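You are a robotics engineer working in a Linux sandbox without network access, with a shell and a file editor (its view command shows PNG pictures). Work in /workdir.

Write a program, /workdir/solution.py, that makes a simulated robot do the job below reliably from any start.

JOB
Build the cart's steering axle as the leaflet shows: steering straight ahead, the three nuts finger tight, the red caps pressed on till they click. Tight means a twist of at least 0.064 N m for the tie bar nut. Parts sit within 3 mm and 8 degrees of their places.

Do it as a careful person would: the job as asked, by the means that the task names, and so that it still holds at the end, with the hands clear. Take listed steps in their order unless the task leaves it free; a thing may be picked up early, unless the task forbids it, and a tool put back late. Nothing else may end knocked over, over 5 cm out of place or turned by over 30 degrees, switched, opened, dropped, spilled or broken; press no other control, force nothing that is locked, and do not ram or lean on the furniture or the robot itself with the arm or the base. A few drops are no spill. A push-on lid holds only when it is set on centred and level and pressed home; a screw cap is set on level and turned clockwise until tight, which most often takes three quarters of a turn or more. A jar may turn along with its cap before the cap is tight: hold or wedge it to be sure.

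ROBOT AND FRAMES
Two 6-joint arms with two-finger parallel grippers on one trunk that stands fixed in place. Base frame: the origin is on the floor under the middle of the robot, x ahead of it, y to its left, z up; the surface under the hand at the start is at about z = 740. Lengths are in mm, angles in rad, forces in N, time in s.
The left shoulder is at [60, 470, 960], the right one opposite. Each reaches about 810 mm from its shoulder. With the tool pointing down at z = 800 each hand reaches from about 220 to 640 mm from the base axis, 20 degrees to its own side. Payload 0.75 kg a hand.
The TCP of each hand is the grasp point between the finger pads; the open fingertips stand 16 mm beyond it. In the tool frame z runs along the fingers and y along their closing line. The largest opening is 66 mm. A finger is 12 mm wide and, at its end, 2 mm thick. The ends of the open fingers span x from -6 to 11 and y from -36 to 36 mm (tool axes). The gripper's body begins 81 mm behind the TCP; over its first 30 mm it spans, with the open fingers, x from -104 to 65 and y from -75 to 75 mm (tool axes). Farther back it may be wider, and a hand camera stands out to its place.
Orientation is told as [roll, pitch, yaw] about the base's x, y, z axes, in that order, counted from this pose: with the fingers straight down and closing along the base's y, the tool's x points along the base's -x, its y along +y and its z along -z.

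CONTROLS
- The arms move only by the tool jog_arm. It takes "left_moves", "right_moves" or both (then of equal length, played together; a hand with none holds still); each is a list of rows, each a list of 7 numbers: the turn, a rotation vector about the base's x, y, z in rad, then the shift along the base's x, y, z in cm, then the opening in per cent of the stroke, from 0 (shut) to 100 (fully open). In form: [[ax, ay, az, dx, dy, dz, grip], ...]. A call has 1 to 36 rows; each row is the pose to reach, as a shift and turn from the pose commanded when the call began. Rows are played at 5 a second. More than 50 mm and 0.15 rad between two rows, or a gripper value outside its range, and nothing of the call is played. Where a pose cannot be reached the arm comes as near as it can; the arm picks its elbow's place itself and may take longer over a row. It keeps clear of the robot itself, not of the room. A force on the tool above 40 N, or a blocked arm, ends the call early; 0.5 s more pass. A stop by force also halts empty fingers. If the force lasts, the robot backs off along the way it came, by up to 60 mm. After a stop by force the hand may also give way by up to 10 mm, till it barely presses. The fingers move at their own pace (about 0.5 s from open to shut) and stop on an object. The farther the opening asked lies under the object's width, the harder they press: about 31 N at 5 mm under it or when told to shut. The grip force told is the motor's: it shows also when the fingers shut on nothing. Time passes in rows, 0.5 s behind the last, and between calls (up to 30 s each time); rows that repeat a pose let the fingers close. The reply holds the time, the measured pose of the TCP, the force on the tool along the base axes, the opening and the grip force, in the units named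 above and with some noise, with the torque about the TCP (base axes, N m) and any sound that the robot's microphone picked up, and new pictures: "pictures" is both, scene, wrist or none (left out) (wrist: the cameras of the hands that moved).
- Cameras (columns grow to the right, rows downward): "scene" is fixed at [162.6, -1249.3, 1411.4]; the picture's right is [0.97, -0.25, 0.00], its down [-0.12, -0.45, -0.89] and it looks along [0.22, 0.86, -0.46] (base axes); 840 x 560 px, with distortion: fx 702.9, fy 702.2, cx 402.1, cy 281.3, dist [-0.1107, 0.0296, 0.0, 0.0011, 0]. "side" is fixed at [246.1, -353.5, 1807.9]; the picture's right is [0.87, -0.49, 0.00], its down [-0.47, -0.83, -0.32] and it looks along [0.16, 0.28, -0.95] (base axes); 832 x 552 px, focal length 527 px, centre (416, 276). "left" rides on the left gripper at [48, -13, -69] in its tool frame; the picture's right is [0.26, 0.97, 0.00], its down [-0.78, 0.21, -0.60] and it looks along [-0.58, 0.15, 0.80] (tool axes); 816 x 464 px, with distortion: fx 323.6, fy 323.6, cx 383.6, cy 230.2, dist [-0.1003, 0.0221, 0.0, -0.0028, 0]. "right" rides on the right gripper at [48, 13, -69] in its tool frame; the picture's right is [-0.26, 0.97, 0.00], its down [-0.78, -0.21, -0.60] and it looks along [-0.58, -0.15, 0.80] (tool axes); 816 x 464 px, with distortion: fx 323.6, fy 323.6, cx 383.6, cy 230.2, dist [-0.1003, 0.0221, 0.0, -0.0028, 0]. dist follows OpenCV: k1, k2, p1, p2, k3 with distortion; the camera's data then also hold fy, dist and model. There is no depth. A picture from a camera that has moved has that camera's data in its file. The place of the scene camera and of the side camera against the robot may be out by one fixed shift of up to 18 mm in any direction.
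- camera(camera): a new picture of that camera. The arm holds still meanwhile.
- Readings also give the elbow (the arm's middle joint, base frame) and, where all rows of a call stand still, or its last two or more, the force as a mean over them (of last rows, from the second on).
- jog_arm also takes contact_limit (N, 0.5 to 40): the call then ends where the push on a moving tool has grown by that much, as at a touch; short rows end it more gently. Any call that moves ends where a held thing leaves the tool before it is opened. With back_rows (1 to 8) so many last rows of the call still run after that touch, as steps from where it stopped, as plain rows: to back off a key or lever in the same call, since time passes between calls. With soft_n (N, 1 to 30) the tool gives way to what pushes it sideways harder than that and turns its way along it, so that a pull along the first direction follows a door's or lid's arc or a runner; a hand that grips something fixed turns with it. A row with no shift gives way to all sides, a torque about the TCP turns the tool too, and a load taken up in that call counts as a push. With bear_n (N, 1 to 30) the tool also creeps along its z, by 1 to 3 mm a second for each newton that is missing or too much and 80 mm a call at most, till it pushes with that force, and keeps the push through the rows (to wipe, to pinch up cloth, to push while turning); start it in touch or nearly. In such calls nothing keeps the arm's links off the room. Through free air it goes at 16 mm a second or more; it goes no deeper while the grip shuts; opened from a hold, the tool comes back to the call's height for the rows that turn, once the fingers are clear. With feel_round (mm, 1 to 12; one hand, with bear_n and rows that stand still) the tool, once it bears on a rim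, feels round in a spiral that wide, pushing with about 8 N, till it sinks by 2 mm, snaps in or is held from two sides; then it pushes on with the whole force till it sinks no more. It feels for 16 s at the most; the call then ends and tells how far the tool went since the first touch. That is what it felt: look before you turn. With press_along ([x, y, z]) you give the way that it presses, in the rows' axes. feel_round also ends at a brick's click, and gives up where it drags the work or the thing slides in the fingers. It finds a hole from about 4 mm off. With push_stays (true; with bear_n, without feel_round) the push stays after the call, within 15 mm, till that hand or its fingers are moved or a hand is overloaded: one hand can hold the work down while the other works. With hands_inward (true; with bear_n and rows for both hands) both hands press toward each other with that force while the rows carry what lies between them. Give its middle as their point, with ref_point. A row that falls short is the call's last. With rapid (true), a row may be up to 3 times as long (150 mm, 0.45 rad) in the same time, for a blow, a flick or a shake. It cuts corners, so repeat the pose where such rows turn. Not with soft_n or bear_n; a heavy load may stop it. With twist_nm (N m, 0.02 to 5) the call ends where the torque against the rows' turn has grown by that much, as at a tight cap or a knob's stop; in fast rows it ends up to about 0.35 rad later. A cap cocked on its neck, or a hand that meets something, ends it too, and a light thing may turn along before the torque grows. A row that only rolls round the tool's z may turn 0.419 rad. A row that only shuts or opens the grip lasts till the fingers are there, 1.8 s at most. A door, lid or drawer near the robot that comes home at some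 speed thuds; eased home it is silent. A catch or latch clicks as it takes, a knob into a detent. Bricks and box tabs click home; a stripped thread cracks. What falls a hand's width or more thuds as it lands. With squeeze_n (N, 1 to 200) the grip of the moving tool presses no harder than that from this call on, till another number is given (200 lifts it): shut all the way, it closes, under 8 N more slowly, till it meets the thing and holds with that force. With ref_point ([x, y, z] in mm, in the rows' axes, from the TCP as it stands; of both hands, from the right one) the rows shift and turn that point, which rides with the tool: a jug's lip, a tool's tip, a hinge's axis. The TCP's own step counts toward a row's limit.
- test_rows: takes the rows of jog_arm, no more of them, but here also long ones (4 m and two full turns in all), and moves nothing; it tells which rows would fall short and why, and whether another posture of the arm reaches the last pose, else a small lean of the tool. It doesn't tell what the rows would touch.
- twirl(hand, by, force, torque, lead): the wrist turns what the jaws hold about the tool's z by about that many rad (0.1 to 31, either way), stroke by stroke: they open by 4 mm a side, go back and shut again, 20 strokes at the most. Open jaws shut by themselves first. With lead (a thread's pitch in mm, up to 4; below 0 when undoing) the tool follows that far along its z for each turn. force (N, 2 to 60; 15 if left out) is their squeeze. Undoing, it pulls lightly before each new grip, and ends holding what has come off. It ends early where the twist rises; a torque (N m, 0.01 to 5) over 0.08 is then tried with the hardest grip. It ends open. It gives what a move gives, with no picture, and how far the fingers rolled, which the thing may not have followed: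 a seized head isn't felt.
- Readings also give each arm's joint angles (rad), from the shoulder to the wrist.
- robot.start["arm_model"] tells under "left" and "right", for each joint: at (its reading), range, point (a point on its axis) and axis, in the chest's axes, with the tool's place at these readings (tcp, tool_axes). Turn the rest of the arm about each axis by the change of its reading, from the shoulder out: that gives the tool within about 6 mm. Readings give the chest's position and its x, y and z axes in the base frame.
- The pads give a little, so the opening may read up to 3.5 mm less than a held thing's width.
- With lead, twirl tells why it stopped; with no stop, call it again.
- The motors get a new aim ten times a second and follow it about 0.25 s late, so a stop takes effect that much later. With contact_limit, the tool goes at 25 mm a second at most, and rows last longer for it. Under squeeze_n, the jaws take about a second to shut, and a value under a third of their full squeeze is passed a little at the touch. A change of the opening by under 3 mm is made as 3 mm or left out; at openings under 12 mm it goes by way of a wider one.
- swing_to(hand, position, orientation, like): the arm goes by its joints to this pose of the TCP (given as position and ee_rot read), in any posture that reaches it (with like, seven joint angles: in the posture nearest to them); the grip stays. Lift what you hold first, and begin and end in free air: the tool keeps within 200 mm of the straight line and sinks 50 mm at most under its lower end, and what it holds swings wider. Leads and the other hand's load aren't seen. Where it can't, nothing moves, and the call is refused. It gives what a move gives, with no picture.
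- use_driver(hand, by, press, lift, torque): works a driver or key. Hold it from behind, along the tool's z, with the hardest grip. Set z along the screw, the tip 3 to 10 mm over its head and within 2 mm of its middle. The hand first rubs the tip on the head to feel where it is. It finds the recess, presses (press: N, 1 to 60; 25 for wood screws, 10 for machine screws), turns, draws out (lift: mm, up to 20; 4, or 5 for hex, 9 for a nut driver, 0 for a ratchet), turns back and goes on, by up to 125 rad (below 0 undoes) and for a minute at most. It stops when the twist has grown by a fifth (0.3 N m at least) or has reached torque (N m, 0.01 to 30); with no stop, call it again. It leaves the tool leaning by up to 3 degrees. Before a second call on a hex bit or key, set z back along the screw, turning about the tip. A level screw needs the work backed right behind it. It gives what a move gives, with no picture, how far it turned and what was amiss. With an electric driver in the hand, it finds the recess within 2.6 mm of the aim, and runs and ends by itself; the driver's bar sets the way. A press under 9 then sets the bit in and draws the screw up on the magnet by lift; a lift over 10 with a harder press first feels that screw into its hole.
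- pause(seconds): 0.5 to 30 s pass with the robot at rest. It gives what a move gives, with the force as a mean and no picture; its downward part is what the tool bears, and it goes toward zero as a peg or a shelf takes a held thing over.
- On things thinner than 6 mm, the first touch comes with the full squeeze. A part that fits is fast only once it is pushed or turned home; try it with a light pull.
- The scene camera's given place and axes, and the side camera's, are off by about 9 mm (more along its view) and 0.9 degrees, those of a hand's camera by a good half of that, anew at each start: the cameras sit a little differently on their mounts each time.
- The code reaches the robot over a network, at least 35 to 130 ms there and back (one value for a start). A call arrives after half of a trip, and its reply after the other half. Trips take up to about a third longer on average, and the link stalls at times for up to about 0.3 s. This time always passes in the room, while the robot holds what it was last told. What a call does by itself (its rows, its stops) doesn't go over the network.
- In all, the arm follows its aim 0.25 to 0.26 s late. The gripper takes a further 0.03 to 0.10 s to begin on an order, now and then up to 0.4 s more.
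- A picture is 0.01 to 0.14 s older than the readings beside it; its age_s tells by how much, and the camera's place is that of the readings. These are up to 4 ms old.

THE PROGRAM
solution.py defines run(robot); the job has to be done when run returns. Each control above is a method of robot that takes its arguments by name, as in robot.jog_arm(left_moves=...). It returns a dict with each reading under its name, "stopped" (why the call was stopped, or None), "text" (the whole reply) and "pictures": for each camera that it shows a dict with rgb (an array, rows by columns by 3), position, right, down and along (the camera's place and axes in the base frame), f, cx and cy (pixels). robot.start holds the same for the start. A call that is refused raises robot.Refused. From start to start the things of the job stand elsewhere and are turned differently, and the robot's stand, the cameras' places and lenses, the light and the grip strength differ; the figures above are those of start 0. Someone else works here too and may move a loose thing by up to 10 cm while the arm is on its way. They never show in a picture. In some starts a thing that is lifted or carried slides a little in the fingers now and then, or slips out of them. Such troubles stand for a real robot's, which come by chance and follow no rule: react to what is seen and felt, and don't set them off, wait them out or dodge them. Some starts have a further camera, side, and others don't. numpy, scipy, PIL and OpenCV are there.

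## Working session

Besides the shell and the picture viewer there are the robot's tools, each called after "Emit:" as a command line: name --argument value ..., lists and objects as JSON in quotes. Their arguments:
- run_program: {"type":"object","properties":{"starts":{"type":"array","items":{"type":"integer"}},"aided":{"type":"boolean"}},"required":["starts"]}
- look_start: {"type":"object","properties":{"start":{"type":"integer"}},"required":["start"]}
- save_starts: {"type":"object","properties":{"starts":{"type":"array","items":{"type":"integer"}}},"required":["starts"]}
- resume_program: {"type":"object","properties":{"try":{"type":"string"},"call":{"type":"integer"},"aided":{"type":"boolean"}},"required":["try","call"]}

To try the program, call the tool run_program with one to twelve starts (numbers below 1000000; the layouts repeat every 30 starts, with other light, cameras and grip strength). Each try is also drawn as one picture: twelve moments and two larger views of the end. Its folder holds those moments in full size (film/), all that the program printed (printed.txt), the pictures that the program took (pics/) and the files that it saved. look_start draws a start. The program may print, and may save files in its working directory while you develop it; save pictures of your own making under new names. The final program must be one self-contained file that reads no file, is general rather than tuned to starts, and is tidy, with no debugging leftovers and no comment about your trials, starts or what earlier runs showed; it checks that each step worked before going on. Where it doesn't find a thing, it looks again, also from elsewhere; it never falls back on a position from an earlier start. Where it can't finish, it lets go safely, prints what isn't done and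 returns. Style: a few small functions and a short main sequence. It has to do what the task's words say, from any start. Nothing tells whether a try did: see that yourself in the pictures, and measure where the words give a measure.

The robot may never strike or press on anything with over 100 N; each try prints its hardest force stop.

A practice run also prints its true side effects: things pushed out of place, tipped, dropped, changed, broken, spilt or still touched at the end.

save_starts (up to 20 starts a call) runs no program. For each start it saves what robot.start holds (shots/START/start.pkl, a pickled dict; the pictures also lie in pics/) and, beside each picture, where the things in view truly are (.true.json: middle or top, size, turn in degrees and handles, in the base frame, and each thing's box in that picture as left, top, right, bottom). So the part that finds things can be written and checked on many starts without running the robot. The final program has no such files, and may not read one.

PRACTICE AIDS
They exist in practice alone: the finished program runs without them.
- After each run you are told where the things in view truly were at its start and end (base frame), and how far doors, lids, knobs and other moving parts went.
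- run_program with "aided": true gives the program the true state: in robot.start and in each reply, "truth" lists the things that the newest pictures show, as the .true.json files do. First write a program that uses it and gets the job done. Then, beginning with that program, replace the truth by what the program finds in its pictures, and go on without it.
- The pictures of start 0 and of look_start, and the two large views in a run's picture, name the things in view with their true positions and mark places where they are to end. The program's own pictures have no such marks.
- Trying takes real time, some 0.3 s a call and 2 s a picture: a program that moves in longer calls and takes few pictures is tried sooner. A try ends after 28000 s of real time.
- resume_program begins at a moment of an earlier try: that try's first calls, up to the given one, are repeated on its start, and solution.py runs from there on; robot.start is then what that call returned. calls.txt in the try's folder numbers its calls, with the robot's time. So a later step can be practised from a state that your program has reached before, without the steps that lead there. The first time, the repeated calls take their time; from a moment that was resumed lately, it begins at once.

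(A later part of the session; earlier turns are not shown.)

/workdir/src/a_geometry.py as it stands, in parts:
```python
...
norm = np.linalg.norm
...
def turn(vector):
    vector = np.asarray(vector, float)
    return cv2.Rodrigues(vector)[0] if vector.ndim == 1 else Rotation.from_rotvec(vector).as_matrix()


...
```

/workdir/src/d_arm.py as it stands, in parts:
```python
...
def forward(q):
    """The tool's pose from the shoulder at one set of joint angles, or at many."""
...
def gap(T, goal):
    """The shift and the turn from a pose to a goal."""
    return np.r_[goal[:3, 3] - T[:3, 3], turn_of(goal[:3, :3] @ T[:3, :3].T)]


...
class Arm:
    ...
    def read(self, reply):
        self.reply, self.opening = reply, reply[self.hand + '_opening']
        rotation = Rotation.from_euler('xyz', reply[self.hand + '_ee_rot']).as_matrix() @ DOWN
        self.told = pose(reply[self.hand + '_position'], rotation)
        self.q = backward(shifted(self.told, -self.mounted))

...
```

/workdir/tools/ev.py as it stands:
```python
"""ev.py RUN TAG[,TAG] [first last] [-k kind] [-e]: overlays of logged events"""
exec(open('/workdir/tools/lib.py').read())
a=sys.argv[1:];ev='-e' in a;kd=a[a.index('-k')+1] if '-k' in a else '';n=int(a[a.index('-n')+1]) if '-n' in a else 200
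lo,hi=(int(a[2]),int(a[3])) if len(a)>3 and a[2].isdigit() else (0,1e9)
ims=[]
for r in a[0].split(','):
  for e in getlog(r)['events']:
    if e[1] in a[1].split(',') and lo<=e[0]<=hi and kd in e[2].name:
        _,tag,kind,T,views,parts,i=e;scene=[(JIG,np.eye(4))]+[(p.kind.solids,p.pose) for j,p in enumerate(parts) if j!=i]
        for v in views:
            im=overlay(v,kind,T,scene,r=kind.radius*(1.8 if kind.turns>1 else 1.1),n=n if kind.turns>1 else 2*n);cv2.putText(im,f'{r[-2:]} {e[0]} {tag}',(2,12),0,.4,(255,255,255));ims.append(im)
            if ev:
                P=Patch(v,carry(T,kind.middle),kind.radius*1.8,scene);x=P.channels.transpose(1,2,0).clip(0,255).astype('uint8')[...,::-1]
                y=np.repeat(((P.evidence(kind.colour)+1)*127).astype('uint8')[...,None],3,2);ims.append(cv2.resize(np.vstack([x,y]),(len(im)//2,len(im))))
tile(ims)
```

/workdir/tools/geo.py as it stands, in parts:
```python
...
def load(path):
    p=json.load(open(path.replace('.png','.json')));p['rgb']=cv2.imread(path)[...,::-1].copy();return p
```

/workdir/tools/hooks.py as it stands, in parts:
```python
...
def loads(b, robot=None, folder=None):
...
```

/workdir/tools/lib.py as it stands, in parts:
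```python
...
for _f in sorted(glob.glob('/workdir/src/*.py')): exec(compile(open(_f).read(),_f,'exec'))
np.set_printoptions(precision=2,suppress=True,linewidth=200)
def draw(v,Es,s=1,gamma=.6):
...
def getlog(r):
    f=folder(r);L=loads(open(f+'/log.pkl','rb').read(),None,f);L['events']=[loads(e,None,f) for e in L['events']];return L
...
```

```bash
cd /workdir && cat > /tmp/st.py <<'E'
exec(open('/workdir/tools/lib.py').read())
out=pickle.load(open('/workdir/runs/013_start0/steps.pkl','rb'))
L=getlog('013_start0')
B=loads(open('/workdir/v/s0/state_0034.pkl','rb').read(),None,None)
calls=L['calls'][-len(out):]
for a,hand in enumerate(('right','left')):
    arm=[x for x in B.arms if x.hand==hand][0]
    print(hand)
    for i,((tag,d,qs,t,ja),c) in enumerate(zip(out,calls)):
        arm.read(c[3]); base=arm.q-qs[a]/1e3
        g=gap(forward(base+d/1e3),forward(arm.q))
        b=base[0]; rad=turn(-Z*b)
        if i<20 or i>=58: print(i,tag,(rad@g[:3]).round(1),(rad@g[3:]*1e3).round(0), np.array(ja[a]), arm.q.round(3))
E
sed -i 's/precision=2/precision=3/' /tmp/st.py; python3 /tmp/st.py | head -50; python3 - <<'E'
exec(open('/workdir/tools/lib.py').read())
L=getlog('013_start0'); print(L['calls'][-1][3]['text'])
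E
```

```text
right
0 still [-6.4  0.  -8.7] [-5. 19. -1.] [0.63 0.48 0.   1.51 0.04 1.19 0.03] [0.63 0.67 1.31 0.04 1.19 0.03]
1 still [-6.3  0.1 -8.7] [-5. 19. -1.] [0.63 0.48 0.   1.51 0.04 1.19 0.03] [0.63 0.67 1.31 0.04 1.19 0.03]
2 still [-6.1  0.1 -8.7] [-5. 19. -1.] [0.63 0.48 0.   1.51 0.04 1.19 0.03] [0.63 0.67 1.31 0.04 1.19 0.03]
3 still [-6.   0.  -8.6] [-5. 17. -1.] [0.63 0.48 0.   1.51 0.04 1.19 0.03] [0.63 0.67 1.31 0.04 1.19 0.03]
4 still [-5.9  0.  -8.6] [-5. 17. -1.] [0.63 0.48 0.   1.51 0.04 1.19 0.03] [0.63 0.67 1.31 0.04 1.19 0.03]
5 still [-5.9  0.3 -8.9] [-5. 17. -1.] [0.63 0.48 0.   1.51 0.04 1.19 0.03] [0.63 0.67 1.31 0.04 1.19 0.03]
6 ramp [-4.7 -1.1 -7.6] [-4. 14. -2.] [0.63 0.48 0.   1.51 0.05 1.2  0.03] [0.63 0.68 1.31 0.05 1.2  0.03]
7 ramp [-3.4 -1.2 -5.8] [-5.  7.  1.] [0.64 0.48 0.   1.51 0.05 1.2  0.03] [0.64 0.68 1.31 0.05 1.2  0.03]
8 ramp [-2.6 -1.9 -3.4] [-7.  3.  2.] [0.64 0.48 0.   1.51 0.05 1.2  0.03] [0.64 0.68 1.31 0.05 1.2  0.03]
9 ramp [-2.7 -2.6 -2.5] [-5.  5.  2.] [0.64 0.48 0.   1.51 0.06 1.21 0.03] [0.64 0.68 1.31 0.06 1.21 0.03]
10 ramp [-3.2 -2.1 -3.1] [-2.  9.  4.] [0.64 0.49 0.   1.51 0.06 1.22 0.03] [0.64 0.69 1.31 0.06 1.22 0.03]
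11 ramp [-2.3 -1.2 -3.9] [-6. 10. -2.] [0.65 0.5  0.   1.51 0.06 1.22 0.05] [0.65 0.69 1.31 0.06 1.22 0.05]
12 ramp [-2.4 -1.4 -3.7] [-4.  8. -3.] [0.65 0.5  0.   1.51 0.07 1.22 0.05] [0.65 0.69 1.32 0.07 1.22 0.05]
13 ramp [-1.9 -2.2 -2.2] [-6.  6. -2.] [0.65 0.5  0.   1.51 0.07 1.23 0.05] [0.65 0.69 1.32 0.07 1.23 0.05]
14 ramp [-1.9 -2.  -2.3] [-4.  8. -2.] [0.65 0.5  0.   1.51 0.07 1.23 0.05] [0.66 0.7  1.32 0.07 1.23 0.05]
15 ramp [-1.6 -2.  -1.7] [-7.  5. -1.] [0.66 0.5  0.   1.52 0.07 1.23 0.06] [0.66 0.7  1.32 0.07 1.23 0.06]
16 ramp [-1.2 -1.6 -1.8] [-7.  3. -0.] [0.66 0.51 0.   1.52 0.08 1.24 0.06] [0.66 0.7  1.33 0.08 1.23 0.06]
17 ramp [-0.7 -1.6 -2. ] [-4.  3.  1.] [0.67 0.51 0.   1.52 0.08 1.24 0.06] [0.67 0.71 1.33 0.08 1.24 0.06]
18 ramp [-0.4 -1.  -1.6] [-1.  0.  4.] [0.67 0.52 0.   1.53 0.09 1.24 0.06] [0.67 0.71 1.33 0.09 1.24 0.06]
19 ramp [-3.3  1.  -3.7] [ 1. 14.  3.] [0.67 0.52 0.   1.53 0.09 1.24 0.06] [0.67 0.71 1.33 0.09 1.24 0.06]
58 dither [-2.3  0.3 -6.7] [-1. 23. -1.] [0.64 0.48 0.   1.47 0.03 1.22 0.04] [0.64 0.68 1.27 0.03 1.22 0.04]
59 dither [ -6.5  -0.9 -13. ] [-4. 31.  4.] [0.64 0.5  0.   1.51 0.06 1.21 0.01] [0.63 0.69 1.31 0.06 1.21 0.01]
60 dither [-1.2 -3.3 -7.7] [-3. 15.  0.] [0.64 0.48 0.   1.49 0.04 1.21 0.02] [0.64 0.67 1.3  0.04 1.21 0.02]
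61 dither [ -3.3  -0.  -10.1] [-3. 23. -1.] [0.63 0.49 0.   1.48 0.04 1.21 0.03] [0.63 0.69 1.28 0.04 1.21 0.03]
62 dither [-2.7 -0.8 -8.8] [-3. 21. -2.] [0.63 0.49 0.   1.5  0.06 1.21 0.03] [0.63 0.68 1.31 0.06 1.21 0.03]
63 dither [ -6.5  -1.8 -11.2] [-4. 32.  2.] [0.63 0.48 0.   1.49 0.05 1.21 0.01] [0.64 0.68 1.29 0.05 1.21 0.02]
64 dither [ -5.7  -1.4 -11.1] [-2. 25. -0.] [0.63 0.5  0.   1.51 0.04 1.2  0.02] [0.63 0.7  1.32 0.04 1.2  0.02]
65 dither [ -1.8   0.2 -10.3] [-4. 22. -3.] [0.64 0.49 0.   1.48 0.06 1.2  0.03] [0.64 0.69 1.28 0.06 1.2  0.04]
66 dither [-4.  -1.8 -9.4] [-2. 23. -1.] [0.62 0.5  0.   1.5  0.04 1.22 0.01] [0.61 0.7  1.3  0.04 1.21 0.01]
67 dither [-3.9 -1.1 -8.2] [-2. 22. -1.] [0.62 0.48 0.   1.49 0.06 1.2  0.01] [0.62 0.67 1.3  0.06 1.2  0.01]
68 dither [-6.4 -1.4 -9.7] [-2. 25. -2.] [0.63 0.47 0.   1.49 0.05 1.19 0.03] [0.63 0.67 1.3  0.05 1.19 0.03]
69 dither [-4.  -0.3 -8.7] [-3. 20.  5.] [0.62 0.5  0.   1.49 0.04 1.2  0.04] [0.62 0.69 1.3  0.03 1.2  0.04]
70 oneway [-1.6 -1.6 -2.9] [-3. 12.  1.] [0.63 0.49 0.   1.48 0.04 1.22 0.04] [0.63 0.69 1.29 0.04 1.21 0.04]
71 oneway [-0.6 -0.8 -0.5] [-2. 10.  3.] [0.64 0.48 0.   1.49 0.04 1.22 0.03] [0.64 0.67 1.29 0.05 1.22 0.03]
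72 oneway [-3.3 -3.5 -2. ] [-5.  9.  4.] [0.62 0.48 0.   1.5  0.06 1.19 0.02] [0.62 0.68 1.3  0.06 1.19 0.03]
73 oneway [-1.9 -0.7 -2.2] [-3.  7.  2.] [0.64 0.49 0.   1.48 0.06 1.22 0.04] [0.64 0.69 1.28 0.06 1.22 0.04]
74 oneway [-2.  -1.3 -0.7] [-4.  6.  1.] [0.62 0.49 0.   1.5  0.05 1.21 0.02] [0.62 0.68 1.3  0.05 1.21 0.02]
75 oneway [-0.9 -1.8 -1. ] [-4. 11.  6.] [0.64 0.49 0.   1.47 0.04 1.21 0.03] [0.64 0.69 1.27 0.05 1.21 0.03]
76 oneway [-2.2 -1.3 -2.6] [-4. 12. -2.] [0.62 0.48 0.   1.49 0.03 1.22 0.01] [0.62 0.68 1.29 0.03 1.22 0.01]
77 oneway [-1.8 -2.4 -2.7] [-5. 10.  2.] [0.64 0.48 0.   1.5  0.03 1.22 0.01] [0.64 0.68 1.3  0.03 1.22 0.01]
78 oneway [-1.8 -2.3 -2.8] [-3. 10.  2.] [0.62 0.48 0.   1.5  0.05 1.2  0.01] [0.62 0.67 1.3  0.05 1.2  0.01]
79 oneway [-1.9 -0.6 -1.3] [-3.  6. -1.] [0.64 0.47 0.   1.48 0.04 1.21 0.03] [0.64 0.66 1.28 0.04 1.21 0.03]
80 oneway [-2.4 -0.8 -2.4] [-6. 11.  5.] [0.64 0.48 0.   1.48 0.04 1.22 0.03] [0.64 0.67 1.29 0.04 1.22 0.03]
81 oneway [-1.8 -2.4 -1. ] [-4. 11.  2.] [0.64 0.47 0.   1.49 0.05 1.22 0.01] [0.64 0.67 1.29 0.05 1.22 0.01]
left
0 still [ -4.8  -3.  -11.1] [ 5. 24. -1.] [0.7  0.84 0.   0.9  0.05 1.32 0.01] [-0.7   1.03  0.7  -0.05  1.31 -0.01]
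1 still [ -4.7  -3.  -11.1] [ 5. 24. -1.] [0.7  0.84 0.   0.9  0.05 1.32 0.01] [-0.7   1.03  0.7  -0.05  1.32 -0.01]
2 still [ -4.6  -3.  -11.1] [ 5. 24. -1.] [0.7  0.84 0.   0.9  0.05 1.32 0.01] [-0.7   1.03  0.7  -0.05  1.32 -0.01]
3 still [ -4.5  -2.9 -11.1] [ 5. 22. -1.] [0.7  0.84 0.   0.9  0.05 1.32 0.01] [-0.7   1.03  0.7  -0.05  1.31 -0.01]
time_s: 229.6
left_position: [500.9, 98.5, 874.8]
left_ee_rot: [-0.06, -0.093, -0.651]
left_force: [-1.4, 1.1, 0.9]
left_torque: [-0.05, -0.02, 0.01]
left_opening: 66.0
left_gripper_force: 0.1
left_joint angles: [0.681, 0.829, 0.0, 0.894, 0.058, 1.326, 0.016]
left_elbow: [263.1, 306.1, 1118.9]
right_position: [422.9, -187.8, 887.2]
right_ee_rot: [0.044, 0.04, 0.614]
right_force: [0.1, 0.1, 1.0]
right_torque: [-0.13, 0.07, 0.03]
right_opening: 66.0
right_gripper_force: 0.1
right_joint angles: [0.642, 0.473, 0.0, 1.485, 0.047, 1.223, 0.01]
right_elbow: [212.0, -356.0, 1200.0]
left joints allow a turn about the tool's z of: [2.967, -2.967]
right joints allow a turn about the tool's z of: [2.967, -2.967]
chest position: [-0.1, -0.1, 960.0]
chest axes: [[1.0, 0.0, 0.0], [0.0, 1.0, 0.0], [0.0, 0.0, 1.0]]Exception ignored on flushing sys.stdout:
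BrokenPipeError: [Errno 32] Broken pipe
```

```bash
cd /workdir && cat > /tmp/st.py <<'E'
exec(open('/workdir/tools/lib.py').read())
out=pickle.load(open('/workdir/runs/013_start0/steps.pkl','rb'))
np.set_printoptions(precision=0,suppress=True,linewidth=200,formatter={'float':lambda x:'%4.0f'%x})
J=np.array([o[4] for o in out])[:,:,[0,1,3,4,5,6]]*1e3
J[:,1,[0,3,5]]*=-1
D=np.array([o[1] for o in out])
E=J-D[:,None]
E-=E[58:70].mean(0)
for i,o in enumerate(out):
    if i<32 or i>=58: print('%2d'%i,o[0][:4],E[i,0],E[i,1])
E
python3 /tmp/st.py
```

```text
 0 stil [   4  -11   16   -2  -11    4] [  -7  -11   14    3   -8   -5]
 1 stil [   4  -11   16   -2  -11    4] [  -7  -11   14    3   -8   -5]
 2 stil [   4  -11   16   -2  -11    4] [  -7  -11   14    3   -8   -5]
 3 stil [   4  -11   16   -2  -11    4] [  -7  -11   12    3   -8   -5]
 4 stil [   4  -11   14   -2  -11    4] [  -7  -11   12    3   -8   -5]
 5 stil [   4  -11   14   -2  -11    4] [  -7  -11   12    3   -8   -5]
 6 ramp [   1  -10   11   -1  -10    1] [  -3  -13    9   -2   -9    1]
 7 ramp [  -1  -13    8   -1  -12   -2] [  -4  -16    5   -3   -9   -2]
 8 ramp [   0  -16    5   -4   -9   -2] [  -5  -10    3   -1    2   -5]
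 9 ramp [  -3  -16    2   -3   -5   -5] [  -3  -13    6   -2   -8   -3]
10 ramp [  -3  -14   -1   -1   -0   -8] [  -2  -14    4   -5   -6   -4]
11 ramp [   1  -10   -2   -4   -1    5] [  -5  -17    1    2   -7   -6]
12 ramp [   0  -13    0   -2   -4    2] [  -5  -17    9   -1   -6   -3]
13 ramp [  -1  -14   -3   -3   -2    3] [  -4  -20   15   -2   -9   -1]
14 ramp [  -3  -12   -6   -2    2    1] [  -4  -21   12   -1  -11   -1]
15 ramp [   0  -15   -4   -5   -1    2] [  -3  -10    5    3   -0    0]
16 ramp [   0  -12   -7   -3   -0    1] [  -1  -13    7   -0   -8   -1]
17 ramp [  -1  -12   -6   -1   -2   -2] [  -2  -14    4   -2   -6   -3]
18 ramp [  -1  -13   -6    1   -3   -5] [  -2  -16    3   -3   -5   -2]
19 ramp [   2  -10   -3    4    4   -2] [   1  -11    6   -0   -0    1]
20 ramp [   4   -7    0    6    1    1] [   2   -8    9   -0   -1    2]
21 ramp [   1   -4    3    5    4    0] [   4   -5    5    3   -1    2]
22 ramp [   1   -1    6    5    4    3] [   3   -2    8    2   -0    3]
23 ramp [   2    2    2    2    7    4] [   4    1   11    5    3    2]
24 ramp [   0    5    5    2    5    2] [   2    2   11    5   -1    4]
25 ramp [   1    8    6    1    2    3] [   3    5   10    4    2    5]
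26 ramp [   3   11    9    1    4    6] [   3    8    3    4    7    6]
27 ramp [   2   14    7    4    5    6] [   2   11    4    1    8    7]
28 ramp [   3   15    0    5    8    2] [   0   14    3    3    6   -3]
29 ramp [   5   18    1    3    6    3] [   1   16    6    6    7   -4]
30 ramp [   4   19    2    4    5    4] [   3   19    9    2    6   -1]
31 ramp [  -2   21    3    7    7   -1] [   4   15    9    1   -1    0]
58 dith [   3    1  -12    1   10    2] [  -2    9  -17    1   11   -3]
59 dith [   2    1   11   -2   -5    0] [  -3   -6    6   -1   -2   -4]
60 dith [  -6    1   -9   -0   -1   -4] [   3   -6    2   -1    0    3]
61 dith [   3    2   -2   -1   -0    3] [   3    4    4    0   -1    2]
62 dith [   1    1   -5   -0    1    2] [  -1    5  -10    1    2   -4]
63 dith [  -2   -1    8   -2    2   -4] [  -1   -5   -1   -2    1    3]
64 dith [  -2    0    6    1   -4   -1] [  -2  -10   15    0  -10   -1]
65 dith [   2    6   -9    0    1    6] [   3    6   10    1  -10    1]
66 dith [  -1    2   -1   -1    1   -1] [   1  -11   14   -0   -5   -0]
67 dith [  -2   -3   -0    2    1   -1] [   2    7  -20   -3    2    4]
68 dith [  -0   -7   10    2   -3   -1] [  -2   11  -11    1   10   -1]
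69 dith [   2   -3    2   -0   -3   -1] [  -1   -5    8    3    2   -0]
70 onew [  -1   -9  -10   -1    8   -1] [  -5  -13  -10    1    4   -3]
71 onew [   1  -10  -17   -2   12   -1] [  -2  -14    3   -2   -4   -1]
72 onew [  -4  -16    1   -4    2   -6] [  -2  -22   10   -7   -6    1]
73 onew [   1  -14   -4   -2    0    1] [  -6  -15   11   -1   -7   -6]
74 onew [   1  -14   -7   -3    3    1] [  -3  -12   -1   -4    2    3]
75 onew [  -0  -10  -14   -3   12   -5] [  -2  -23   14   -0   -8    2]
76 onew [  -0  -11   -6   -2    5    1] [  -5  -17    5    3   -1   -6]
77 onew [  -3  -10   -8   -3    5   -2] [  -4  -10   -8   -2    5   -2]
78 onew [  -2   -9   -9   -2    7   -6] [  -2   -9   -7   -3    4   -2]
79 onew [   0  -15   -6   -1    4    3] [  -0  -16    2   -3   -1    3]
80 onew [   2  -13   -4   -4    3   -1] [  -3  -26   18    1   -9    1]
81 onew [  -2  -12  -10   -3    9   -3] [   0  -18    9   -4   -9    4]
```

```bash
cd /workdir && cat > /tmp/st.py <<'E'
exec(open('/workdir/tools/lib.py').read())
out=pickle.load(open('/workdir/runs/013_start0/steps.pkl','rb'))
L=getlog('013_start0')
B=loads(open('/workdir/v/s0/state_0034.pkl','rb').read(),None,None)
calls=L['calls'][-len(out):]
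np.set_printoptions(suppress=True,linewidth=200,formatter={'float':lambda x:'%6.1f'%x})
for a,hand in enumerate(('right','left')):
    arm=[x for x in B.arms if x.hand==hand][0]
    print(hand)
    for i,((tag,d,qs,t,ja),c) in enumerate(zip(out,calls)):
        arm.read(c[3]); base=arm.q-qs[a]/1e3
        C=forward(base+d/1e3)
        g=gap(C,forward(arm.q))
        rel=np.array(c[2][hand+'_moves'][-1])
        if 6<i<22 or i>=69: print(i,tag[:4],'cmd',C[:3,3]+arm.mounted,'rel',rel[3:6]*10,rel[:3]*1e3,'err',g[:3],g[3:]*1e3)
E
python3 /tmp/st.py
```

```text
right
7 ramp cmd [ 423.8 -187.9  882.5] rel [  -2.6    0.5   -2.1] [  -3.2    9.0   -1.0] err [  -2.0   -3.0   -5.8] [  -8.0    2.9    1.3]
8 ramp cmd [ 421.2 -187.4  880.3] rel [  -2.6    0.5   -2.1] [  -3.3    9.0   -1.0] err [  -1.0   -3.1   -3.4] [  -7.5   -1.8    2.4]
9 ramp cmd [ 418.6 -187.0  878.2] rel [  -2.6    0.5   -2.1] [  -3.3    8.9   -1.0] err [  -0.7   -3.7   -2.5] [  -6.9    0.6    2.3]
10 ramp cmd [ 415.9 -186.5  876.1] rel [  -2.6    0.5   -2.1] [  -3.4    8.9   -1.0] err [  -1.3   -3.6   -3.1] [  -7.1    6.1    4.0]
11 ramp cmd [ 413.3 -186.1  874.1] rel [  -2.6    0.4   -2.1] [  -3.5    8.9   -1.0] err [  -1.2   -2.3   -3.9] [ -10.8    4.5   -1.8]
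12 ramp cmd [ 410.7 -185.6  872.0] rel [  -2.6    0.4   -2.0] [  -3.5    8.9   -1.0] err [  -1.1   -2.6   -3.7] [  -7.8    3.7   -3.0]
13 ramp cmd [ 408.0 -185.2  870.0] rel [  -2.7    0.4   -2.0] [  -3.6    8.9   -1.0] err [  -0.2   -2.9   -2.2] [  -8.6    1.5   -1.9]
14 ramp cmd [ 405.4 -184.9  868.0] rel [  -2.7    0.4   -2.0] [  -3.6    8.8   -1.0] err [  -0.4   -2.7   -2.3] [  -7.7    4.1   -2.2]
15 ramp cmd [ 402.7 -184.5  866.0] rel [  -2.7    0.4   -2.0] [  -3.7    8.8   -1.1] err [  -0.1   -2.6   -1.7] [  -8.2   -0.3   -1.0]
16 ramp cmd [ 400.0 -184.2  864.0] rel [  -2.7    0.3   -2.0] [  -3.7    8.8   -1.1] err [  -0.0   -1.9   -1.8] [  -7.1   -1.3   -0.1]
17 ramp cmd [ 397.3 -183.8  862.1] rel [  -2.7    0.3   -1.9] [  -3.8    8.8   -1.1] err [   0.4   -1.7   -2.0] [  -5.0   -0.3    1.5]
18 ramp cmd [ 394.7 -183.5  860.2] rel [  -2.7    0.3   -1.9] [  -3.8    8.7   -1.1] err [   0.2   -1.1   -1.6] [  -0.8   -0.5    3.9]
19 ramp cmd [ 397.3 -183.8  862.1] rel [   2.7   -0.3    1.9] [   3.8   -8.7    1.1] err [  -3.2   -1.2   -3.7] [  -7.4   12.4    2.8]
20 ramp cmd [ 400.0 -184.2  864.0] rel [   2.7   -0.3    1.9] [   3.8   -8.8    1.1] err [  -4.5   -1.5   -5.8] [ -10.1   15.9   -0.0]
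21 ramp cmd [ 402.7 -184.5  866.0] rel [   2.7   -0.3    2.0] [   3.7   -8.8    1.1] err [  -5.0   -3.4   -7.9] [ -15.5   23.6    0.2]
69 dith cmd [ 432.4 -194.4  881.7] rel [  -1.8   -8.0  -12.8] [ -34.5   25.4   -8.1] err [  -3.1   -2.6   -8.7] [ -14.3   13.8    4.9]
70 onew cmd [ 428.3 -191.0  880.5] rel [  -4.0    3.4   -1.2] [   4.6    8.6    1.5] err [  -0.3   -2.2   -2.9] [  -9.8    7.6    1.1]
71 onew cmd [ 423.2 -185.5  885.2] rel [  -5.1    5.5    4.8] [   7.7   -6.9   20.6] err [   0.0   -1.0   -0.5] [  -7.7    6.4    3.4]
72 onew cmd [ 428.2 -188.1  881.9] rel [   5.0   -2.6   -3.4] [  12.9    2.5  -20.0] err [  -0.6   -4.7   -2.0] [  -9.6    4.1    4.2]
73 onew cmd [ 424.6 -182.2  884.4] rel [  -3.6    5.9    2.6] [  -8.6    9.1   10.8] err [  -1.1   -1.7   -2.2] [  -7.1    4.1    2.4]
74 onew cmd [ 427.1 -194.1  877.2] rel [   2.5  -11.9   -7.2] [  -6.5    7.8   -2.0] err [  -0.8   -2.2   -0.7] [  -7.2    2.7    0.5]
75 onew cmd [ 427.6 -184.5  882.8] rel [   0.5    9.6    5.6] [   5.0  -21.4    2.0] err [   0.3   -2.0   -1.0] [ -10.1    6.3    5.8]
76 onew cmd [ 431.9 -197.9  882.6] rel [   4.4  -13.4   -0.2] [ -17.6    1.9   10.8] err [  -1.0   -2.4   -2.6] [ -10.0    7.1   -1.6]
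77 onew cmd [ 423.3 -191.7  883.1] rel [  -8.7    6.2    0.5] [  -3.0    5.9   19.7] err [   0.0   -3.0   -2.7] [  -9.9    5.0    1.8]
78 onew cmd [ 427.9 -192.1  883.9] rel [   4.6   -0.3    0.8] [  21.7   -7.2  -24.2] err [  -0.1   -2.9   -2.8] [  -8.1    6.7    2.3]
79 onew cmd [ 429.2 -183.5  893.7] rel [   1.4    8.6    9.8] [   6.4  -21.5   10.5] err [  -1.1   -1.6   -1.3] [  -5.8    2.7   -1.1]
80 onew cmd [ 426.6 -185.9  887.7] rel [  -2.6   -2.4   -6.0] [ -10.3   19.8   -5.6] err [  -1.5   -2.1   -2.4] [ -10.7    5.3    4.6]
81 onew cmd [ 422.9 -184.8  888.2] rel [  -3.7    1.1    0.5] [   2.9    5.2   16.9] err [  -0.0   -3.0   -1.0] [  -9.6    6.4    1.5]
left
7 ramp cmd [ 499.8   94.4  873.8] rel [   0.3    2.8   -2.8] [   8.1    4.7   -0.6] err [  -3.5   -0.8   -6.5] [   5.9    9.9   -0.1]
8 ramp cmd [ 500.1   97.1  871.1] rel [   0.3    2.8   -2.8] [   8.1    4.8   -0.6] err [  -4.8    0.9   -8.8] [  17.6   18.7    1.1]
9 ramp cmd [ 500.3   99.9  868.3] rel [   0.2    2.8   -2.7] [   8.1    4.8   -0.6] err [  -3.3    0.4   -8.0] [   9.6   13.8    1.7]
10 ramp cmd [ 500.5  102.7  865.6] rel [   0.2    2.8   -2.7] [   8.0    4.9   -0.6] err [  -3.1    0.1   -6.4] [   7.5   13.1    2.5]
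11 ramp cmd [ 500.7  105.5  862.9] rel [   0.2    2.8   -2.7] [   8.0    4.9   -0.6] err [  -2.2   -0.7   -4.1] [   7.0    4.7    2.6]
12 ramp cmd [ 500.9  108.3  860.2] rel [   0.2    2.8   -2.7] [   8.0    5.0   -0.6] err [  -4.1    0.7   -6.7] [  11.2   11.7   -0.7]
13 ramp cmd [ 501.0  111.1  857.5] rel [   0.1    2.8   -2.7] [   7.9    5.0   -0.6] err [  -4.3    1.2   -6.5] [   9.2   10.8    0.1]
14 ramp cmd [ 501.1  114.0  854.9] rel [   0.1    2.8   -2.7] [   7.9    5.1   -0.7] err [  -3.6    0.2   -5.3] [   4.8    6.8   -1.2]
15 ramp cmd [ 501.2  116.8  852.3] rel [   0.1    2.8   -2.6] [   7.9    5.1   -0.7] err [  -4.4    1.8   -9.1] [  18.1   16.7   -2.4]
16 ramp cmd [ 501.3  119.6  849.6] rel [   0.1    2.8   -2.6] [   7.8    5.2   -0.7] err [  -2.9    1.5   -8.2] [  10.2   11.5    0.3]
17 ramp cmd [ 501.3  122.5  847.0] rel [   0.0    2.8   -2.6] [   7.8    5.2   -0.7] err [  -3.2    0.6   -6.5] [   7.6   11.1    1.0]
18 ramp cmd [ 501.3  125.3  844.5] rel [   0.0    2.8   -2.6] [   7.8    5.3   -0.7] err [  -2.5    0.6   -5.6] [   5.8    9.9    1.7]
19 ramp cmd [ 501.3  122.5  847.0] rel [  -0.0   -2.8    2.6] [  -7.8   -5.3    0.7] err [  -2.9    3.9   -8.5] [  15.5   17.6    1.0]
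20 ramp cmd [ 501.3  119.6  849.6] rel [  -0.0   -2.8    2.6] [  -7.8   -5.2    0.7] err [  -3.2    5.2  -10.9] [  19.0   22.4    2.3]
21 ramp cmd [ 501.2  116.8  852.3] rel [  -0.1   -2.8    2.6] [  -7.8   -5.2    0.7] err [  -2.1    5.0  -11.6] [  18.5   18.9    1.6]
69 dith cmd [ 493.6   83.7  873.1] rel [  -8.5   -1.2  -15.7] [  15.6   39.1  -12.5] err [  -4.1    4.5  -13.7] [  26.1   24.4    0.8]
70 onew cmd [ 496.9   88.9  871.4] rel [   3.2    5.2   -1.6] [  10.0   -3.2    3.8] err [  -2.4   -1.0   -3.8] [   9.5    7.1   -0.2]
71 onew cmd [ 502.8   96.0  877.6] rel [   6.0    7.1    6.2] [  -4.8   -8.3   21.3] err [  -3.3    0.1   -6.5] [   8.8   12.2    0.3]
72 onew cmd [ 500.0   89.5  873.4] rel [  -2.8   -6.4   -4.2] [   6.4  -12.4  -15.6] err [  -3.6    0.8   -3.9] [   4.0   11.9   -0.1]
73 onew cmd [ 505.0   96.5  875.5] rel [   5.0    6.9    2.0] [   6.3   10.0    7.7] err [  -4.7    0.3   -8.0] [  11.1   14.0    2.5]
74 onew cmd [ 493.4   88.2  867.4] rel [ -11.6   -8.2   -8.1] [   5.5   11.6   -0.8] err [  -3.3    0.8   -6.6] [  10.9   13.7   -3.9]
75 onew cmd [ 503.6   92.4  874.3] rel [  10.2    4.2    6.9] [ -19.2  -13.1    0.1] err [  -3.0    2.1   -5.3] [   9.1   10.3   -1.6]
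76 onew cmd [ 490.1   82.5  874.3] rel [ -13.5   -9.9    0.0] [  -4.4   22.9    6.1] err [  -4.1    1.0   -6.6] [  17.2   11.4    0.9]
77 onew cmd [ 496.6   93.5  875.1] rel [   6.5   11.1    0.7] [   5.1    4.1   19.6] err [  -2.7   -0.4   -6.2] [  12.0   12.5   -0.9]
78 onew cmd [ 496.4   88.2  876.3] rel [  -0.2   -5.3    1.2] [  -0.4  -24.6  -18.7] err [  -2.7    0.2   -6.1] [  11.0   15.3    2.0]
79 onew cmd [ 505.0   91.2  887.8] rel [   8.7    3.0   11.5] [ -19.6  -12.5    7.5] err [  -2.6    1.1   -5.6] [   9.6   12.5   -1.3]
80 onew cmd [ 502.0   92.8  880.2] rel [  -3.0    1.6   -7.6] [  16.8   14.4   -5.4] err [  -3.9    1.7   -4.9] [   9.5    8.0   -1.1]
81 onew cmd [ 503.1   96.7  880.9] rel [   1.1    3.8    0.7] [   5.4    0.6   18.0] err [  -2.2    1.8   -6.1] [   4.9   10.5   -2.2]
```

```bash
cd /workdir && cat > /tmp/st.py <<'E'
exec(open('/workdir/tools/lib.py').read())
L=getlog('012_start0')
np.set_printoptions(suppress=True,linewidth=200,formatter={'float':lambda x:'%5.1f'%x})
prev=None;n=0
for c,name,k,o in L['calls']:
    for hand in('left','right'):
        if prev is not None and hand+'_moves' in k and len(k[hand+'_moves'])==2 and not o['stopped']:
            r=np.array(k[hand+'_moves'][-1])
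            if norm(r[3:6])<.25 and n<60:
                n+=1
                dp=np.array(o[hand+'_position'])-prev[hand+'_position']
                dj=(np.array(o[hand+'_joint angles'])-prev[hand+'_joint angles'])[[0,1,3,4,5,6]]*1e3
                dr=(np.array(o[hand+'_ee_rot'])-prev[hand+'_ee_rot'])*1e3
                print(c,hand[0],r[3:6]*10,r[:3]*1e3,'->',dp,dr,dj)
    prev=o
E
python3 /tmp/st.py
```

```text
39 l [  0.1   0.2   0.9] [  0.5  -9.3 -35.8] -> [  0.0   0.3   0.5] [  7.0  -8.0 -32.0] [  2.0  -5.0   7.0 -10.0  -7.0 -20.0]
50 l [  0.1   0.7  -1.0] [  1.0   2.7   3.5] -> [ -0.6   0.7  -1.8] [ -1.0   6.0   6.0] [  0.0   2.0   2.0   0.0   1.0   5.0]
51 l [  1.6  -0.6  -0.3] [ -4.1  -6.9  -4.6] -> [  0.0   0.4  -1.0] [  0.0   2.0  -2.0] [  0.0   1.0   1.0   2.0  -1.0  -3.0]
52 l [  1.1  -0.8   1.8] [ -5.1  -5.8  -1.4] -> [  0.2  -0.1  -0.2] [  0.0  -2.0   0.0] [  0.0   0.0   0.0   0.0  -2.0   0.0]
62 l [ -1.3  -2.0   0.5] [ -5.9   3.2   7.1] -> [ -1.9  -1.7   0.4] [ -2.0   0.0   1.0] [  3.0   0.0   0.0   4.0   0.0   2.0]
74 l [ -0.1  -2.4   0.4] [ -3.4  -4.3  -1.9] -> [ -1.1  -0.5  -0.6] [ -3.0   0.0   5.0] [  1.0   0.0   0.0  -2.0   0.0   9.0]
102 l [  0.8   0.6   0.3] [ -2.4  -0.8  11.8] -> [  0.7   2.1  -0.1] [  0.0   1.0   7.0] [ -3.0   0.0   0.0   0.0  -2.0   2.0]
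104 l [ -0.8  -0.9  -0.6] [ -1.0   0.9   0.8] -> [ -0.8  -0.6  -0.6] [  0.0   0.0   0.0] [  2.0   0.0   2.0   0.0  -3.0   3.0]
118 r [ -1.3   0.3  -1.7] [ -1.8   0.5   5.8] -> [ -1.2   0.5  -1.8] [ -3.0   2.0   5.0] [  3.0   2.0   0.0  -4.0  -2.0   0.0]
127 r [ -1.2   2.0  -0.3] [  2.3   0.4  -4.1] -> [  0.0  -0.1  -0.7] [ -3.0   1.0  -9.0] [  0.0   2.0   0.0   0.0   0.0  11.0]
128 r [ -0.6   1.3  -0.1] [  2.1  -0.9   8.9] -> [ -0.6   1.9  -0.8] [  2.0  -3.0  11.0] [  3.0   2.0   0.0   2.0  -6.0  -7.0]
138 r [  0.5  -1.6  -1.3] [  1.0  -2.6  -3.8] -> [ -0.9  -0.1  -2.9] [ -5.0  -2.0  -2.0] [  0.0   6.0   0.0   0.0  -1.0   0.0]
166 r [ -0.7   0.7  -0.9] [ -2.1   0.6   1.6] -> [ -0.2   0.1  -1.2] [  0.0  -1.0  -1.0] [  0.0   0.0   1.0   0.0  -3.0   1.0]
174 r [  0.3  -0.8  -1.9] [ -4.3   0.3   2.2] -> [  0.6   0.5  -1.3] [ -4.0  -4.0   2.0] [  0.0   0.0   3.0   0.0  -8.0  -1.0]
192 r [  0.5  -0.5  -0.3] [ -1.8  -2.8   7.2] -> [  0.3   0.3  -0.5] [ -1.0  -6.0  10.0] [  0.0   0.0   2.0   2.0  -7.0 -11.0]
198 r [  0.3  -1.4   1.8] [ 19.5  25.8   7.1] -> [  0.6  -2.7   0.6] [ 21.0 -16.0   2.0] [-14.0  -7.0  13.0  28.0  -3.0 -19.0]
200 r [ -1.3  -1.3   0.2] [ -3.0   8.8   3.6] -> [ -1.7  -1.2   0.7] [ 11.0   3.0  11.0] [  0.0   0.0   0.0   5.0  13.0 -10.0]
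201 r [  1.8   1.2  -0.2] [  8.3  -5.6 -11.6] -> [  2.4   0.8   0.5] [ -7.0  -9.0 -13.0] [ -2.0   0.0  -2.0   0.0 -13.0   9.0]
206 r [  1.1   1.6  -1.4] [  7.2  -8.0   6.4] -> [  1.5   2.6  -0.9] [-12.0  -8.0   5.0] [  3.0   0.0   3.0  -4.0 -17.0  -2.0]
207 r [ -0.8  -2.3  -0.4] [ -3.4  13.2  -2.9] -> [ -0.8  -0.9  -0.5] [  7.0   1.0  -2.0] [ -2.0   0.0   2.0   5.0   5.0  -4.0]
223 r [  0.5   0.3  -0.5] [ -2.2  -4.8   5.6] -> [ -0.2   1.8  -1.0] [ -3.0  -6.0   7.0] [  3.0   0.0   2.0  -2.0  -7.0   0.0]
224 r [  1.1  -2.1  -0.1] [  2.0   0.8  -7.3] -> [  0.6  -1.1  -0.3] [  0.0   2.0   0.0] [ -2.0   0.0   0.0   0.0  -2.0  -2.0]
226 r [ -0.3  -0.0  -0.8] [  0.1   1.3  -0.8] -> [ -0.3  -0.3  -1.8] [  0.0   2.0  -1.0] [  0.0   1.0   0.0   0.0  -2.0   0.0]
251 r [ -0.2   2.3  -0.1] [ 10.4  -0.9   0.4] -> [ -0.3   0.9  -0.8] [  3.0  -3.0   0.0] [  0.0   0.0   4.0   4.0  -7.0  -3.0]
264 r [  1.5   0.4  -2.0] [  4.2  -5.0  -5.4] -> [  1.4   1.0  -0.4] [ -5.0  -6.0  -5.0] [  0.0   1.0   0.0   0.0  -8.0   5.0]
265 r [ -0.6  -1.2  -1.0] [ -5.5   3.7   5.3] -> [ -0.3   0.0  -1.0] [  0.0   0.0   0.0] [  0.0   0.0   5.0   0.0  -4.0  -1.0]
266 r [ -0.1  -1.0  -0.6] [ -3.1   2.0   2.2] -> [ -1.3   1.0  -2.2] [  0.0  -3.0   7.0] [  2.0   0.0   7.0   4.0  -9.0  -6.0]
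280 r [ -0.6  -1.1   2.1] [ 62.2 -53.3 -10.6] -> [  0.4  -1.6   2.3] [ 17.0 -78.0 -10.0] [  0.0 -57.0  99.0  -7.0 -124.0  13.0]
290 r [  0.4  -0.8  -1.7] [  7.5  10.9  -0.7] -> [  0.3  -1.3  -2.5] [ 14.0  -8.0  -2.0] [ -8.0   0.0   9.0  17.0  -5.0 -14.0]
291 r [  0.3   0.3  -0.7] [  5.2   2.4  -0.4] -> [ -0.4   0.9  -1.2] [  7.0  -8.0   2.0] [ -2.0   2.0   2.0  11.0  -6.0  -5.0]
292 r [  0.8  -0.7  -0.2] [  0.3   0.2  -4.6] -> [  0.3  -0.7  -0.5] [  0.0   0.0  -5.0] [  0.0   0.0   2.0   0.0   0.0   2.0]
297 r [  1.8   0.8  -0.3] [ -8.6   2.2  -1.5] -> [ -0.1   0.0   0.0] [ -2.0   2.0   2.0] [  0.0   0.0   0.0  -4.0   2.0   0.0]
308 r [  1.9  -0.9  -1.3] [  2.7   0.7  -5.1] -> [  0.2  -0.8  -2.3] [  0.0   2.0  -1.0] [ -2.0   3.0   1.0   2.0  -3.0  -1.0]
309 r [  0.5   0.8  -0.4] [  5.0  -0.5  -1.8] -> [ -0.2  -0.6  -1.6] [  0.0   3.0   0.0] [  0.0   4.0   0.0   0.0   0.0   0.0]
312 r [ -0.8  -2.0  -0.9] [ -8.5   2.4   1.5] -> [  0.4  -0.8  -0.5] [  0.0   1.0   2.0] [ -3.0   0.0   0.0   0.0   1.0  -4.0]
318 r [  0.4   1.0   0.9] [ 12.2   4.2   4.0] -> [  0.1   1.7  -0.6] [  1.0 -11.0   0.0] [  0.0   0.0   2.0   5.0  -8.0  -2.0]
324 r [ -0.0   1.2  -0.9] [  7.9   2.8  -8.7] -> [  0.2   0.7  -0.4] [  0.0  -4.0  -6.0] [  0.0   0.0   2.0   0.0  -6.0   7.0]
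325 r [ -0.8  -0.9  -0.7] [ -3.1   4.3   4.8] -> [ -2.3  -0.8  -2.2] [  9.0   3.0   4.0] [  0.0   0.0   6.0   5.0   0.0  -7.0]
365 r [  1.5   1.3   1.4] [ 18.9   5.9  -3.3] -> [  1.3   1.6   1.4] [  4.0 -17.0  -7.0] [ -5.0  -4.0   3.0  14.0 -12.0  -1.0]
366 r [ -0.9  -1.6  -0.2] [ -0.5  11.2   3.4] -> [ -0.1  -1.8  -1.0] [ 12.0  -4.0   0.0] [ -7.0  -1.0   9.0  12.0   0.0  -9.0]
373 r [  0.5   1.1  -0.9] [  2.6  -5.8   7.2] -> [  0.7  -0.7  -0.7] [ -5.0   4.0   2.0] [  0.0   0.0   0.0  -5.0   0.0   0.0]
376 r [  0.8  -1.9   1.0] [ -2.8   2.4  -5.1] -> [  0.2  -1.0   2.0] [  3.0   5.0  -4.0] [ -2.0   0.0  -5.0  -2.0  11.0   2.0]
377 r [  0.7  -0.8   0.2] [ -1.1  -0.5  -1.0] -> [  0.4  -0.3   0.4] [ -1.0   0.0   0.0] [  0.0   0.0   0.0   0.0   0.0   0.0]
378 r [  0.2  -0.5  -0.1] [ -1.1   0.3  -1.0] -> [  0.5  -1.2   0.9] [  3.0   1.0  -3.0] [ -2.0  -1.0  -4.0   0.0   7.0   2.0]
382 r [ -0.4   0.0   2.1] [  3.3   4.1  -3.6] -> [ -0.7  -0.5   3.4] [  3.0   0.0  -2.0] [  0.0  -7.0   0.0   3.0   9.0   0.0]
383 r [  1.1   1.0   0.7] [  5.9  -5.0  -2.0] -> [  0.7  -0.9   0.7] [  0.0   2.0  -7.0] [ -2.0   0.0  -2.0  -2.0   3.0   7.0]
385 r [  1.2  -1.2  -0.6] [ -3.5  -2.3  -3.7] -> [  0.4   0.4   0.6] [ -1.0  -3.0   4.0] [  0.0   0.0  -2.0   0.0   0.0  -1.0]
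388 r [  1.5   0.6  -0.7] [  5.5  -4.3   3.1] -> [  1.3   1.4   2.3] [ -5.0  -5.0   2.0] [  0.0   0.0  -7.0   0.0   0.0   0.0]
396 r [  2.3   0.3  -0.2] [  7.6  -5.0  -0.0] -> [  0.6   1.3  -0.4] [ -3.0  -7.0   0.0] [  0.0   1.0   2.0   2.0  -8.0   0.0]
397 r [ -0.1  -2.1  -0.2] [ -5.2   6.1  -0.5] -> [ -1.3  -1.0  -1.0] [  5.0   4.0   1.0] [ -2.0   0.0   4.0   1.0   3.0  -2.0]
403 r [  0.7  -0.7  -0.7] [ -0.7   1.0 -10.5] -> [  0.4  -0.3  -1.5] [  0.0  -4.0  -6.0] [ -1.0   0.0   3.0   2.0  -5.0   2.0]
407 r [ -1.5  -0.4  -1.9] [ -3.5   4.5   4.4] -> [ -1.5   1.2  -0.3] [  0.0   0.0   5.0] [  4.0   0.0   0.0   0.0   0.0  -1.0]
409 r [  1.3   1.0  -0.1] [  2.3  -9.3  -2.3] -> [  0.3  -0.7  -0.8] [ -3.0   5.0   2.0] [  0.0   0.0   0.0  -5.0   0.0   0.0]
414 r [  1.1  -0.1   0.2] [ -0.2  -4.6  -5.9] -> [  1.1  -0.9   0.9] [ -2.0   1.0  -4.0] [ -2.0   0.0   0.0  -1.0   0.0   4.0]
418 r [ -0.8   0.2   1.7] [  5.3   8.3 -10.6] -> [ -2.2  -1.0   5.7] [ 10.0   4.0 -17.0] [  0.0  -9.0  -2.0   5.0  19.0  15.0]
434 r [  0.4   1.1  -0.6] [  2.3  -3.0   1.0] -> [ -0.2   0.0  -1.6] [  0.0   1.0  -1.0] [  0.0   4.0   1.0   0.0  -2.0   0.0]
436 r [  1.0  -0.3  -0.8] [  1.7  -4.4  -0.5] -> [  0.9   1.2  -2.6] [  7.0 -11.0  -2.0] [  0.0   0.0   9.0   7.0 -21.0  -3.0]
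443 r [  0.2   1.5  -1.0] [ -0.1  -6.7   0.4] -> [ -0.3   1.3  -0.5] [  6.0  -1.0  -2.0] [  5.0   0.0   0.0  -7.0  -3.0   9.0]
444 r [ -0.4  -0.3  -0.8] [ -3.2   0.5   2.9] -> [ -0.3  -0.2  -1.9] [  7.0  -1.0   5.0] [  2.0   0.0   7.0  -5.0 -11.0   0.0]
447 r [  0.4   0.5  -1.6] [ -1.7   5.4   5.2] -> [ -0.2   0.1  -0.8] [  1.0  -1.0   4.0] [  0.0   2.0   0.0   0.0  -2.0  -4.0]
```

```bash
cd /workdir
python3 tools/ev.py 012_start0 examine,held 134 170 -k yoke -n 280; sed -n 150,260p runs/012_start0/printed.txt | cut -c1-150 | tail -50
```

```text
[392] threading [-1.05 -0.76] [-0.95  0.51 39.53  0.44 -0.35  0.35] rise 42 [-1.1, 1.5, -2.1]
[398] threading [ 0.4  -1.24] [ 0.33  0.81 42.78  0.46 -0.07  0.11] rise 42 [-2.5, -2.1, 5.7]
[404] threading [2.6 0. ] [ 5.39  2.6  44.91  0.7  -0.67 -0.36] rise 42 [-0.2, -0.8, 14.3]
[410] threading [1.84 1.84] [-0.29  6.39 39.36  0.37  0.04 -0.02] rise 42 [-2.2, -1.8, 7.5]
[416] threading [0.  2.6] [-0.57  3.76 39.11  0.5  -0.36  0.44] rise 42 [2.3, 1.5, 9.1]
[422] threading [-1.84  1.84] [-0.73  1.44 37.26  0.23 -0.46 -0.29] rise 42 [1.2, -0.1, -0.9]
[423] down [-0.89  0.38  1.93  0.38 -0.31  0.04] [-1.7, -1.7, 2.5]
[424] down [-0.52  0.43  1.81  0.11 -0.    0.03] [-7.3, -7.8, 7.2]
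[425] down [-0.58  0.87  1.41  0.01  0.12  0.03] [-9.6, -10.5, 11.2]
[427] MARK right knuckle
[430] examine right knuckle 0.69 [ 173.23 -250.09   15.4 ] moved [ 0.39 -0.45 -0.65] tilt 0
[430] plan right 1.5 True [  -0.  -140.    32.5] tilt 0
[437] at grasp [-1.83 -0.15 -0.77  0.09  0.11  0.38]
[438] gripped 21.1 31.6 of 21.6
[439] in hand 0.57 21.1 [0.52 0.2  0.01] [-1.09 -0.8  -0.4 ]
[441] in hand 0.58 21.1 [ 1.29 -0.25 -0.63] [1.34 0.22 0.73]
[441] host seen 0.62 [-0.24 -0.27 -0.  ]
[444] lined up [ 0.2   0.18 46.47 -0.66  0.58  0.17]
[445] threading [0. 0.] [ 0.77  0.55 33.84  0.09  0.06 -0.01] rise 42 [3.0, 1.6, -0.6]
[446] down [ 1.05  0.69  2.29  0.25 -0.39 -0.17] [2.6, 2.1, 0.6]
[447] down [ 0.85  0.77  1.49  0.18 -0.42  0.06] [2.1, 1.0, 3.8]
[449] MARK left knuckle
[452] examine left knuckle 0.79 [124.41 290.29  16.42] moved [ 0.67 -0.24  0.44] tilt 0
[452] plan left 1.6 True [  0.  140.   32.5] tilt 0
[459] at grasp [ 0.76  0.13  1.   -0.17 -0.03  0.01]
[460] gripped 21.1 31.1 of 21.6
[461] in hand 0.68 21.1 [ 0.89  0.34 -0.69] [-1.1  -1.53  0.15]
[463] in hand 0.72 21.1 [-0.35 -0.21  0.19] [ 0.37  0.63 -0.05]
[463] host seen 0.73 [-0.01 -0.12 -0.02]
[467] lined up [-1.86  0.8  45.02  0.92  0.73 -0.06]
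[468] threading [0. 0.] [ 0.96  0.1  35.59 -0.07  0.09 -0.39] rise 42 [-1.3, 1.8, 0.2]
[469] down [ 0.99  0.39  1.55 -0.31 -0.21  0.19] [-3.4, 3.4, 10.6]
[470] down [ 0.98  0.38  1.55 -0.31 -0.21  0.3 ] [-7.7, 8.6, 8.4]
[471] down [ 1.09  0.32  1.55  0.01 -0.48 -0.03] [-6.3, 7.7, 7.8]
[472] down [ 1.13  0.32  1.5  -0.06 -0.2  -0.08] [-6.3, 7.4, 11.0]
Trying again: the left knuckle sticks on its pin.
[476] set down [-0.52 -4.13  0.77 -0.32 -0.29 -0.14]
[478] examine left knuckle 0.78 [139.44 433.69  16.02] moved [ 0.25  2.7  -0.47] tilt 0
[480] examine left knuckle 0.75 [139.5  432.    16.18] moved [ 0.06 -1.69  0.16] tilt 0
[480] plan left 0.9 True [  0.  140.   32.5] tilt 0
[486] at grasp [-0.84  0.01 -1.46 -0.13  0.21 -0.16]
[487] gripped 21.1 30.7 of 21.6
[488] in hand 0.58 21.1 [ 0.19  0.04 -0.89] [-0.16 -1.01 -0.48]
[490] in hand 0.75 21.1 [-0.5  -0.1  -0.34] [-0.16  0.05  0.04]
[490] host seen 0.61 [-0.13 -0.33  0.01]
[494] lined up [-0.93  0.05 45.77 -0.05 -0.22 -0.06]
[495] threading [0. 0.] [ 1.05 -0.99 37.57 -0.52 -0.2  -0.13] rise 42 [-1.8, 1.9, 6.8]
[496] down [ 1.23 -2.84  0.51 -0.54 -0.77 -0.35] [2.0, -3.2, 0.4]
[498] MARK end
real s 1160 cpu s 36
```

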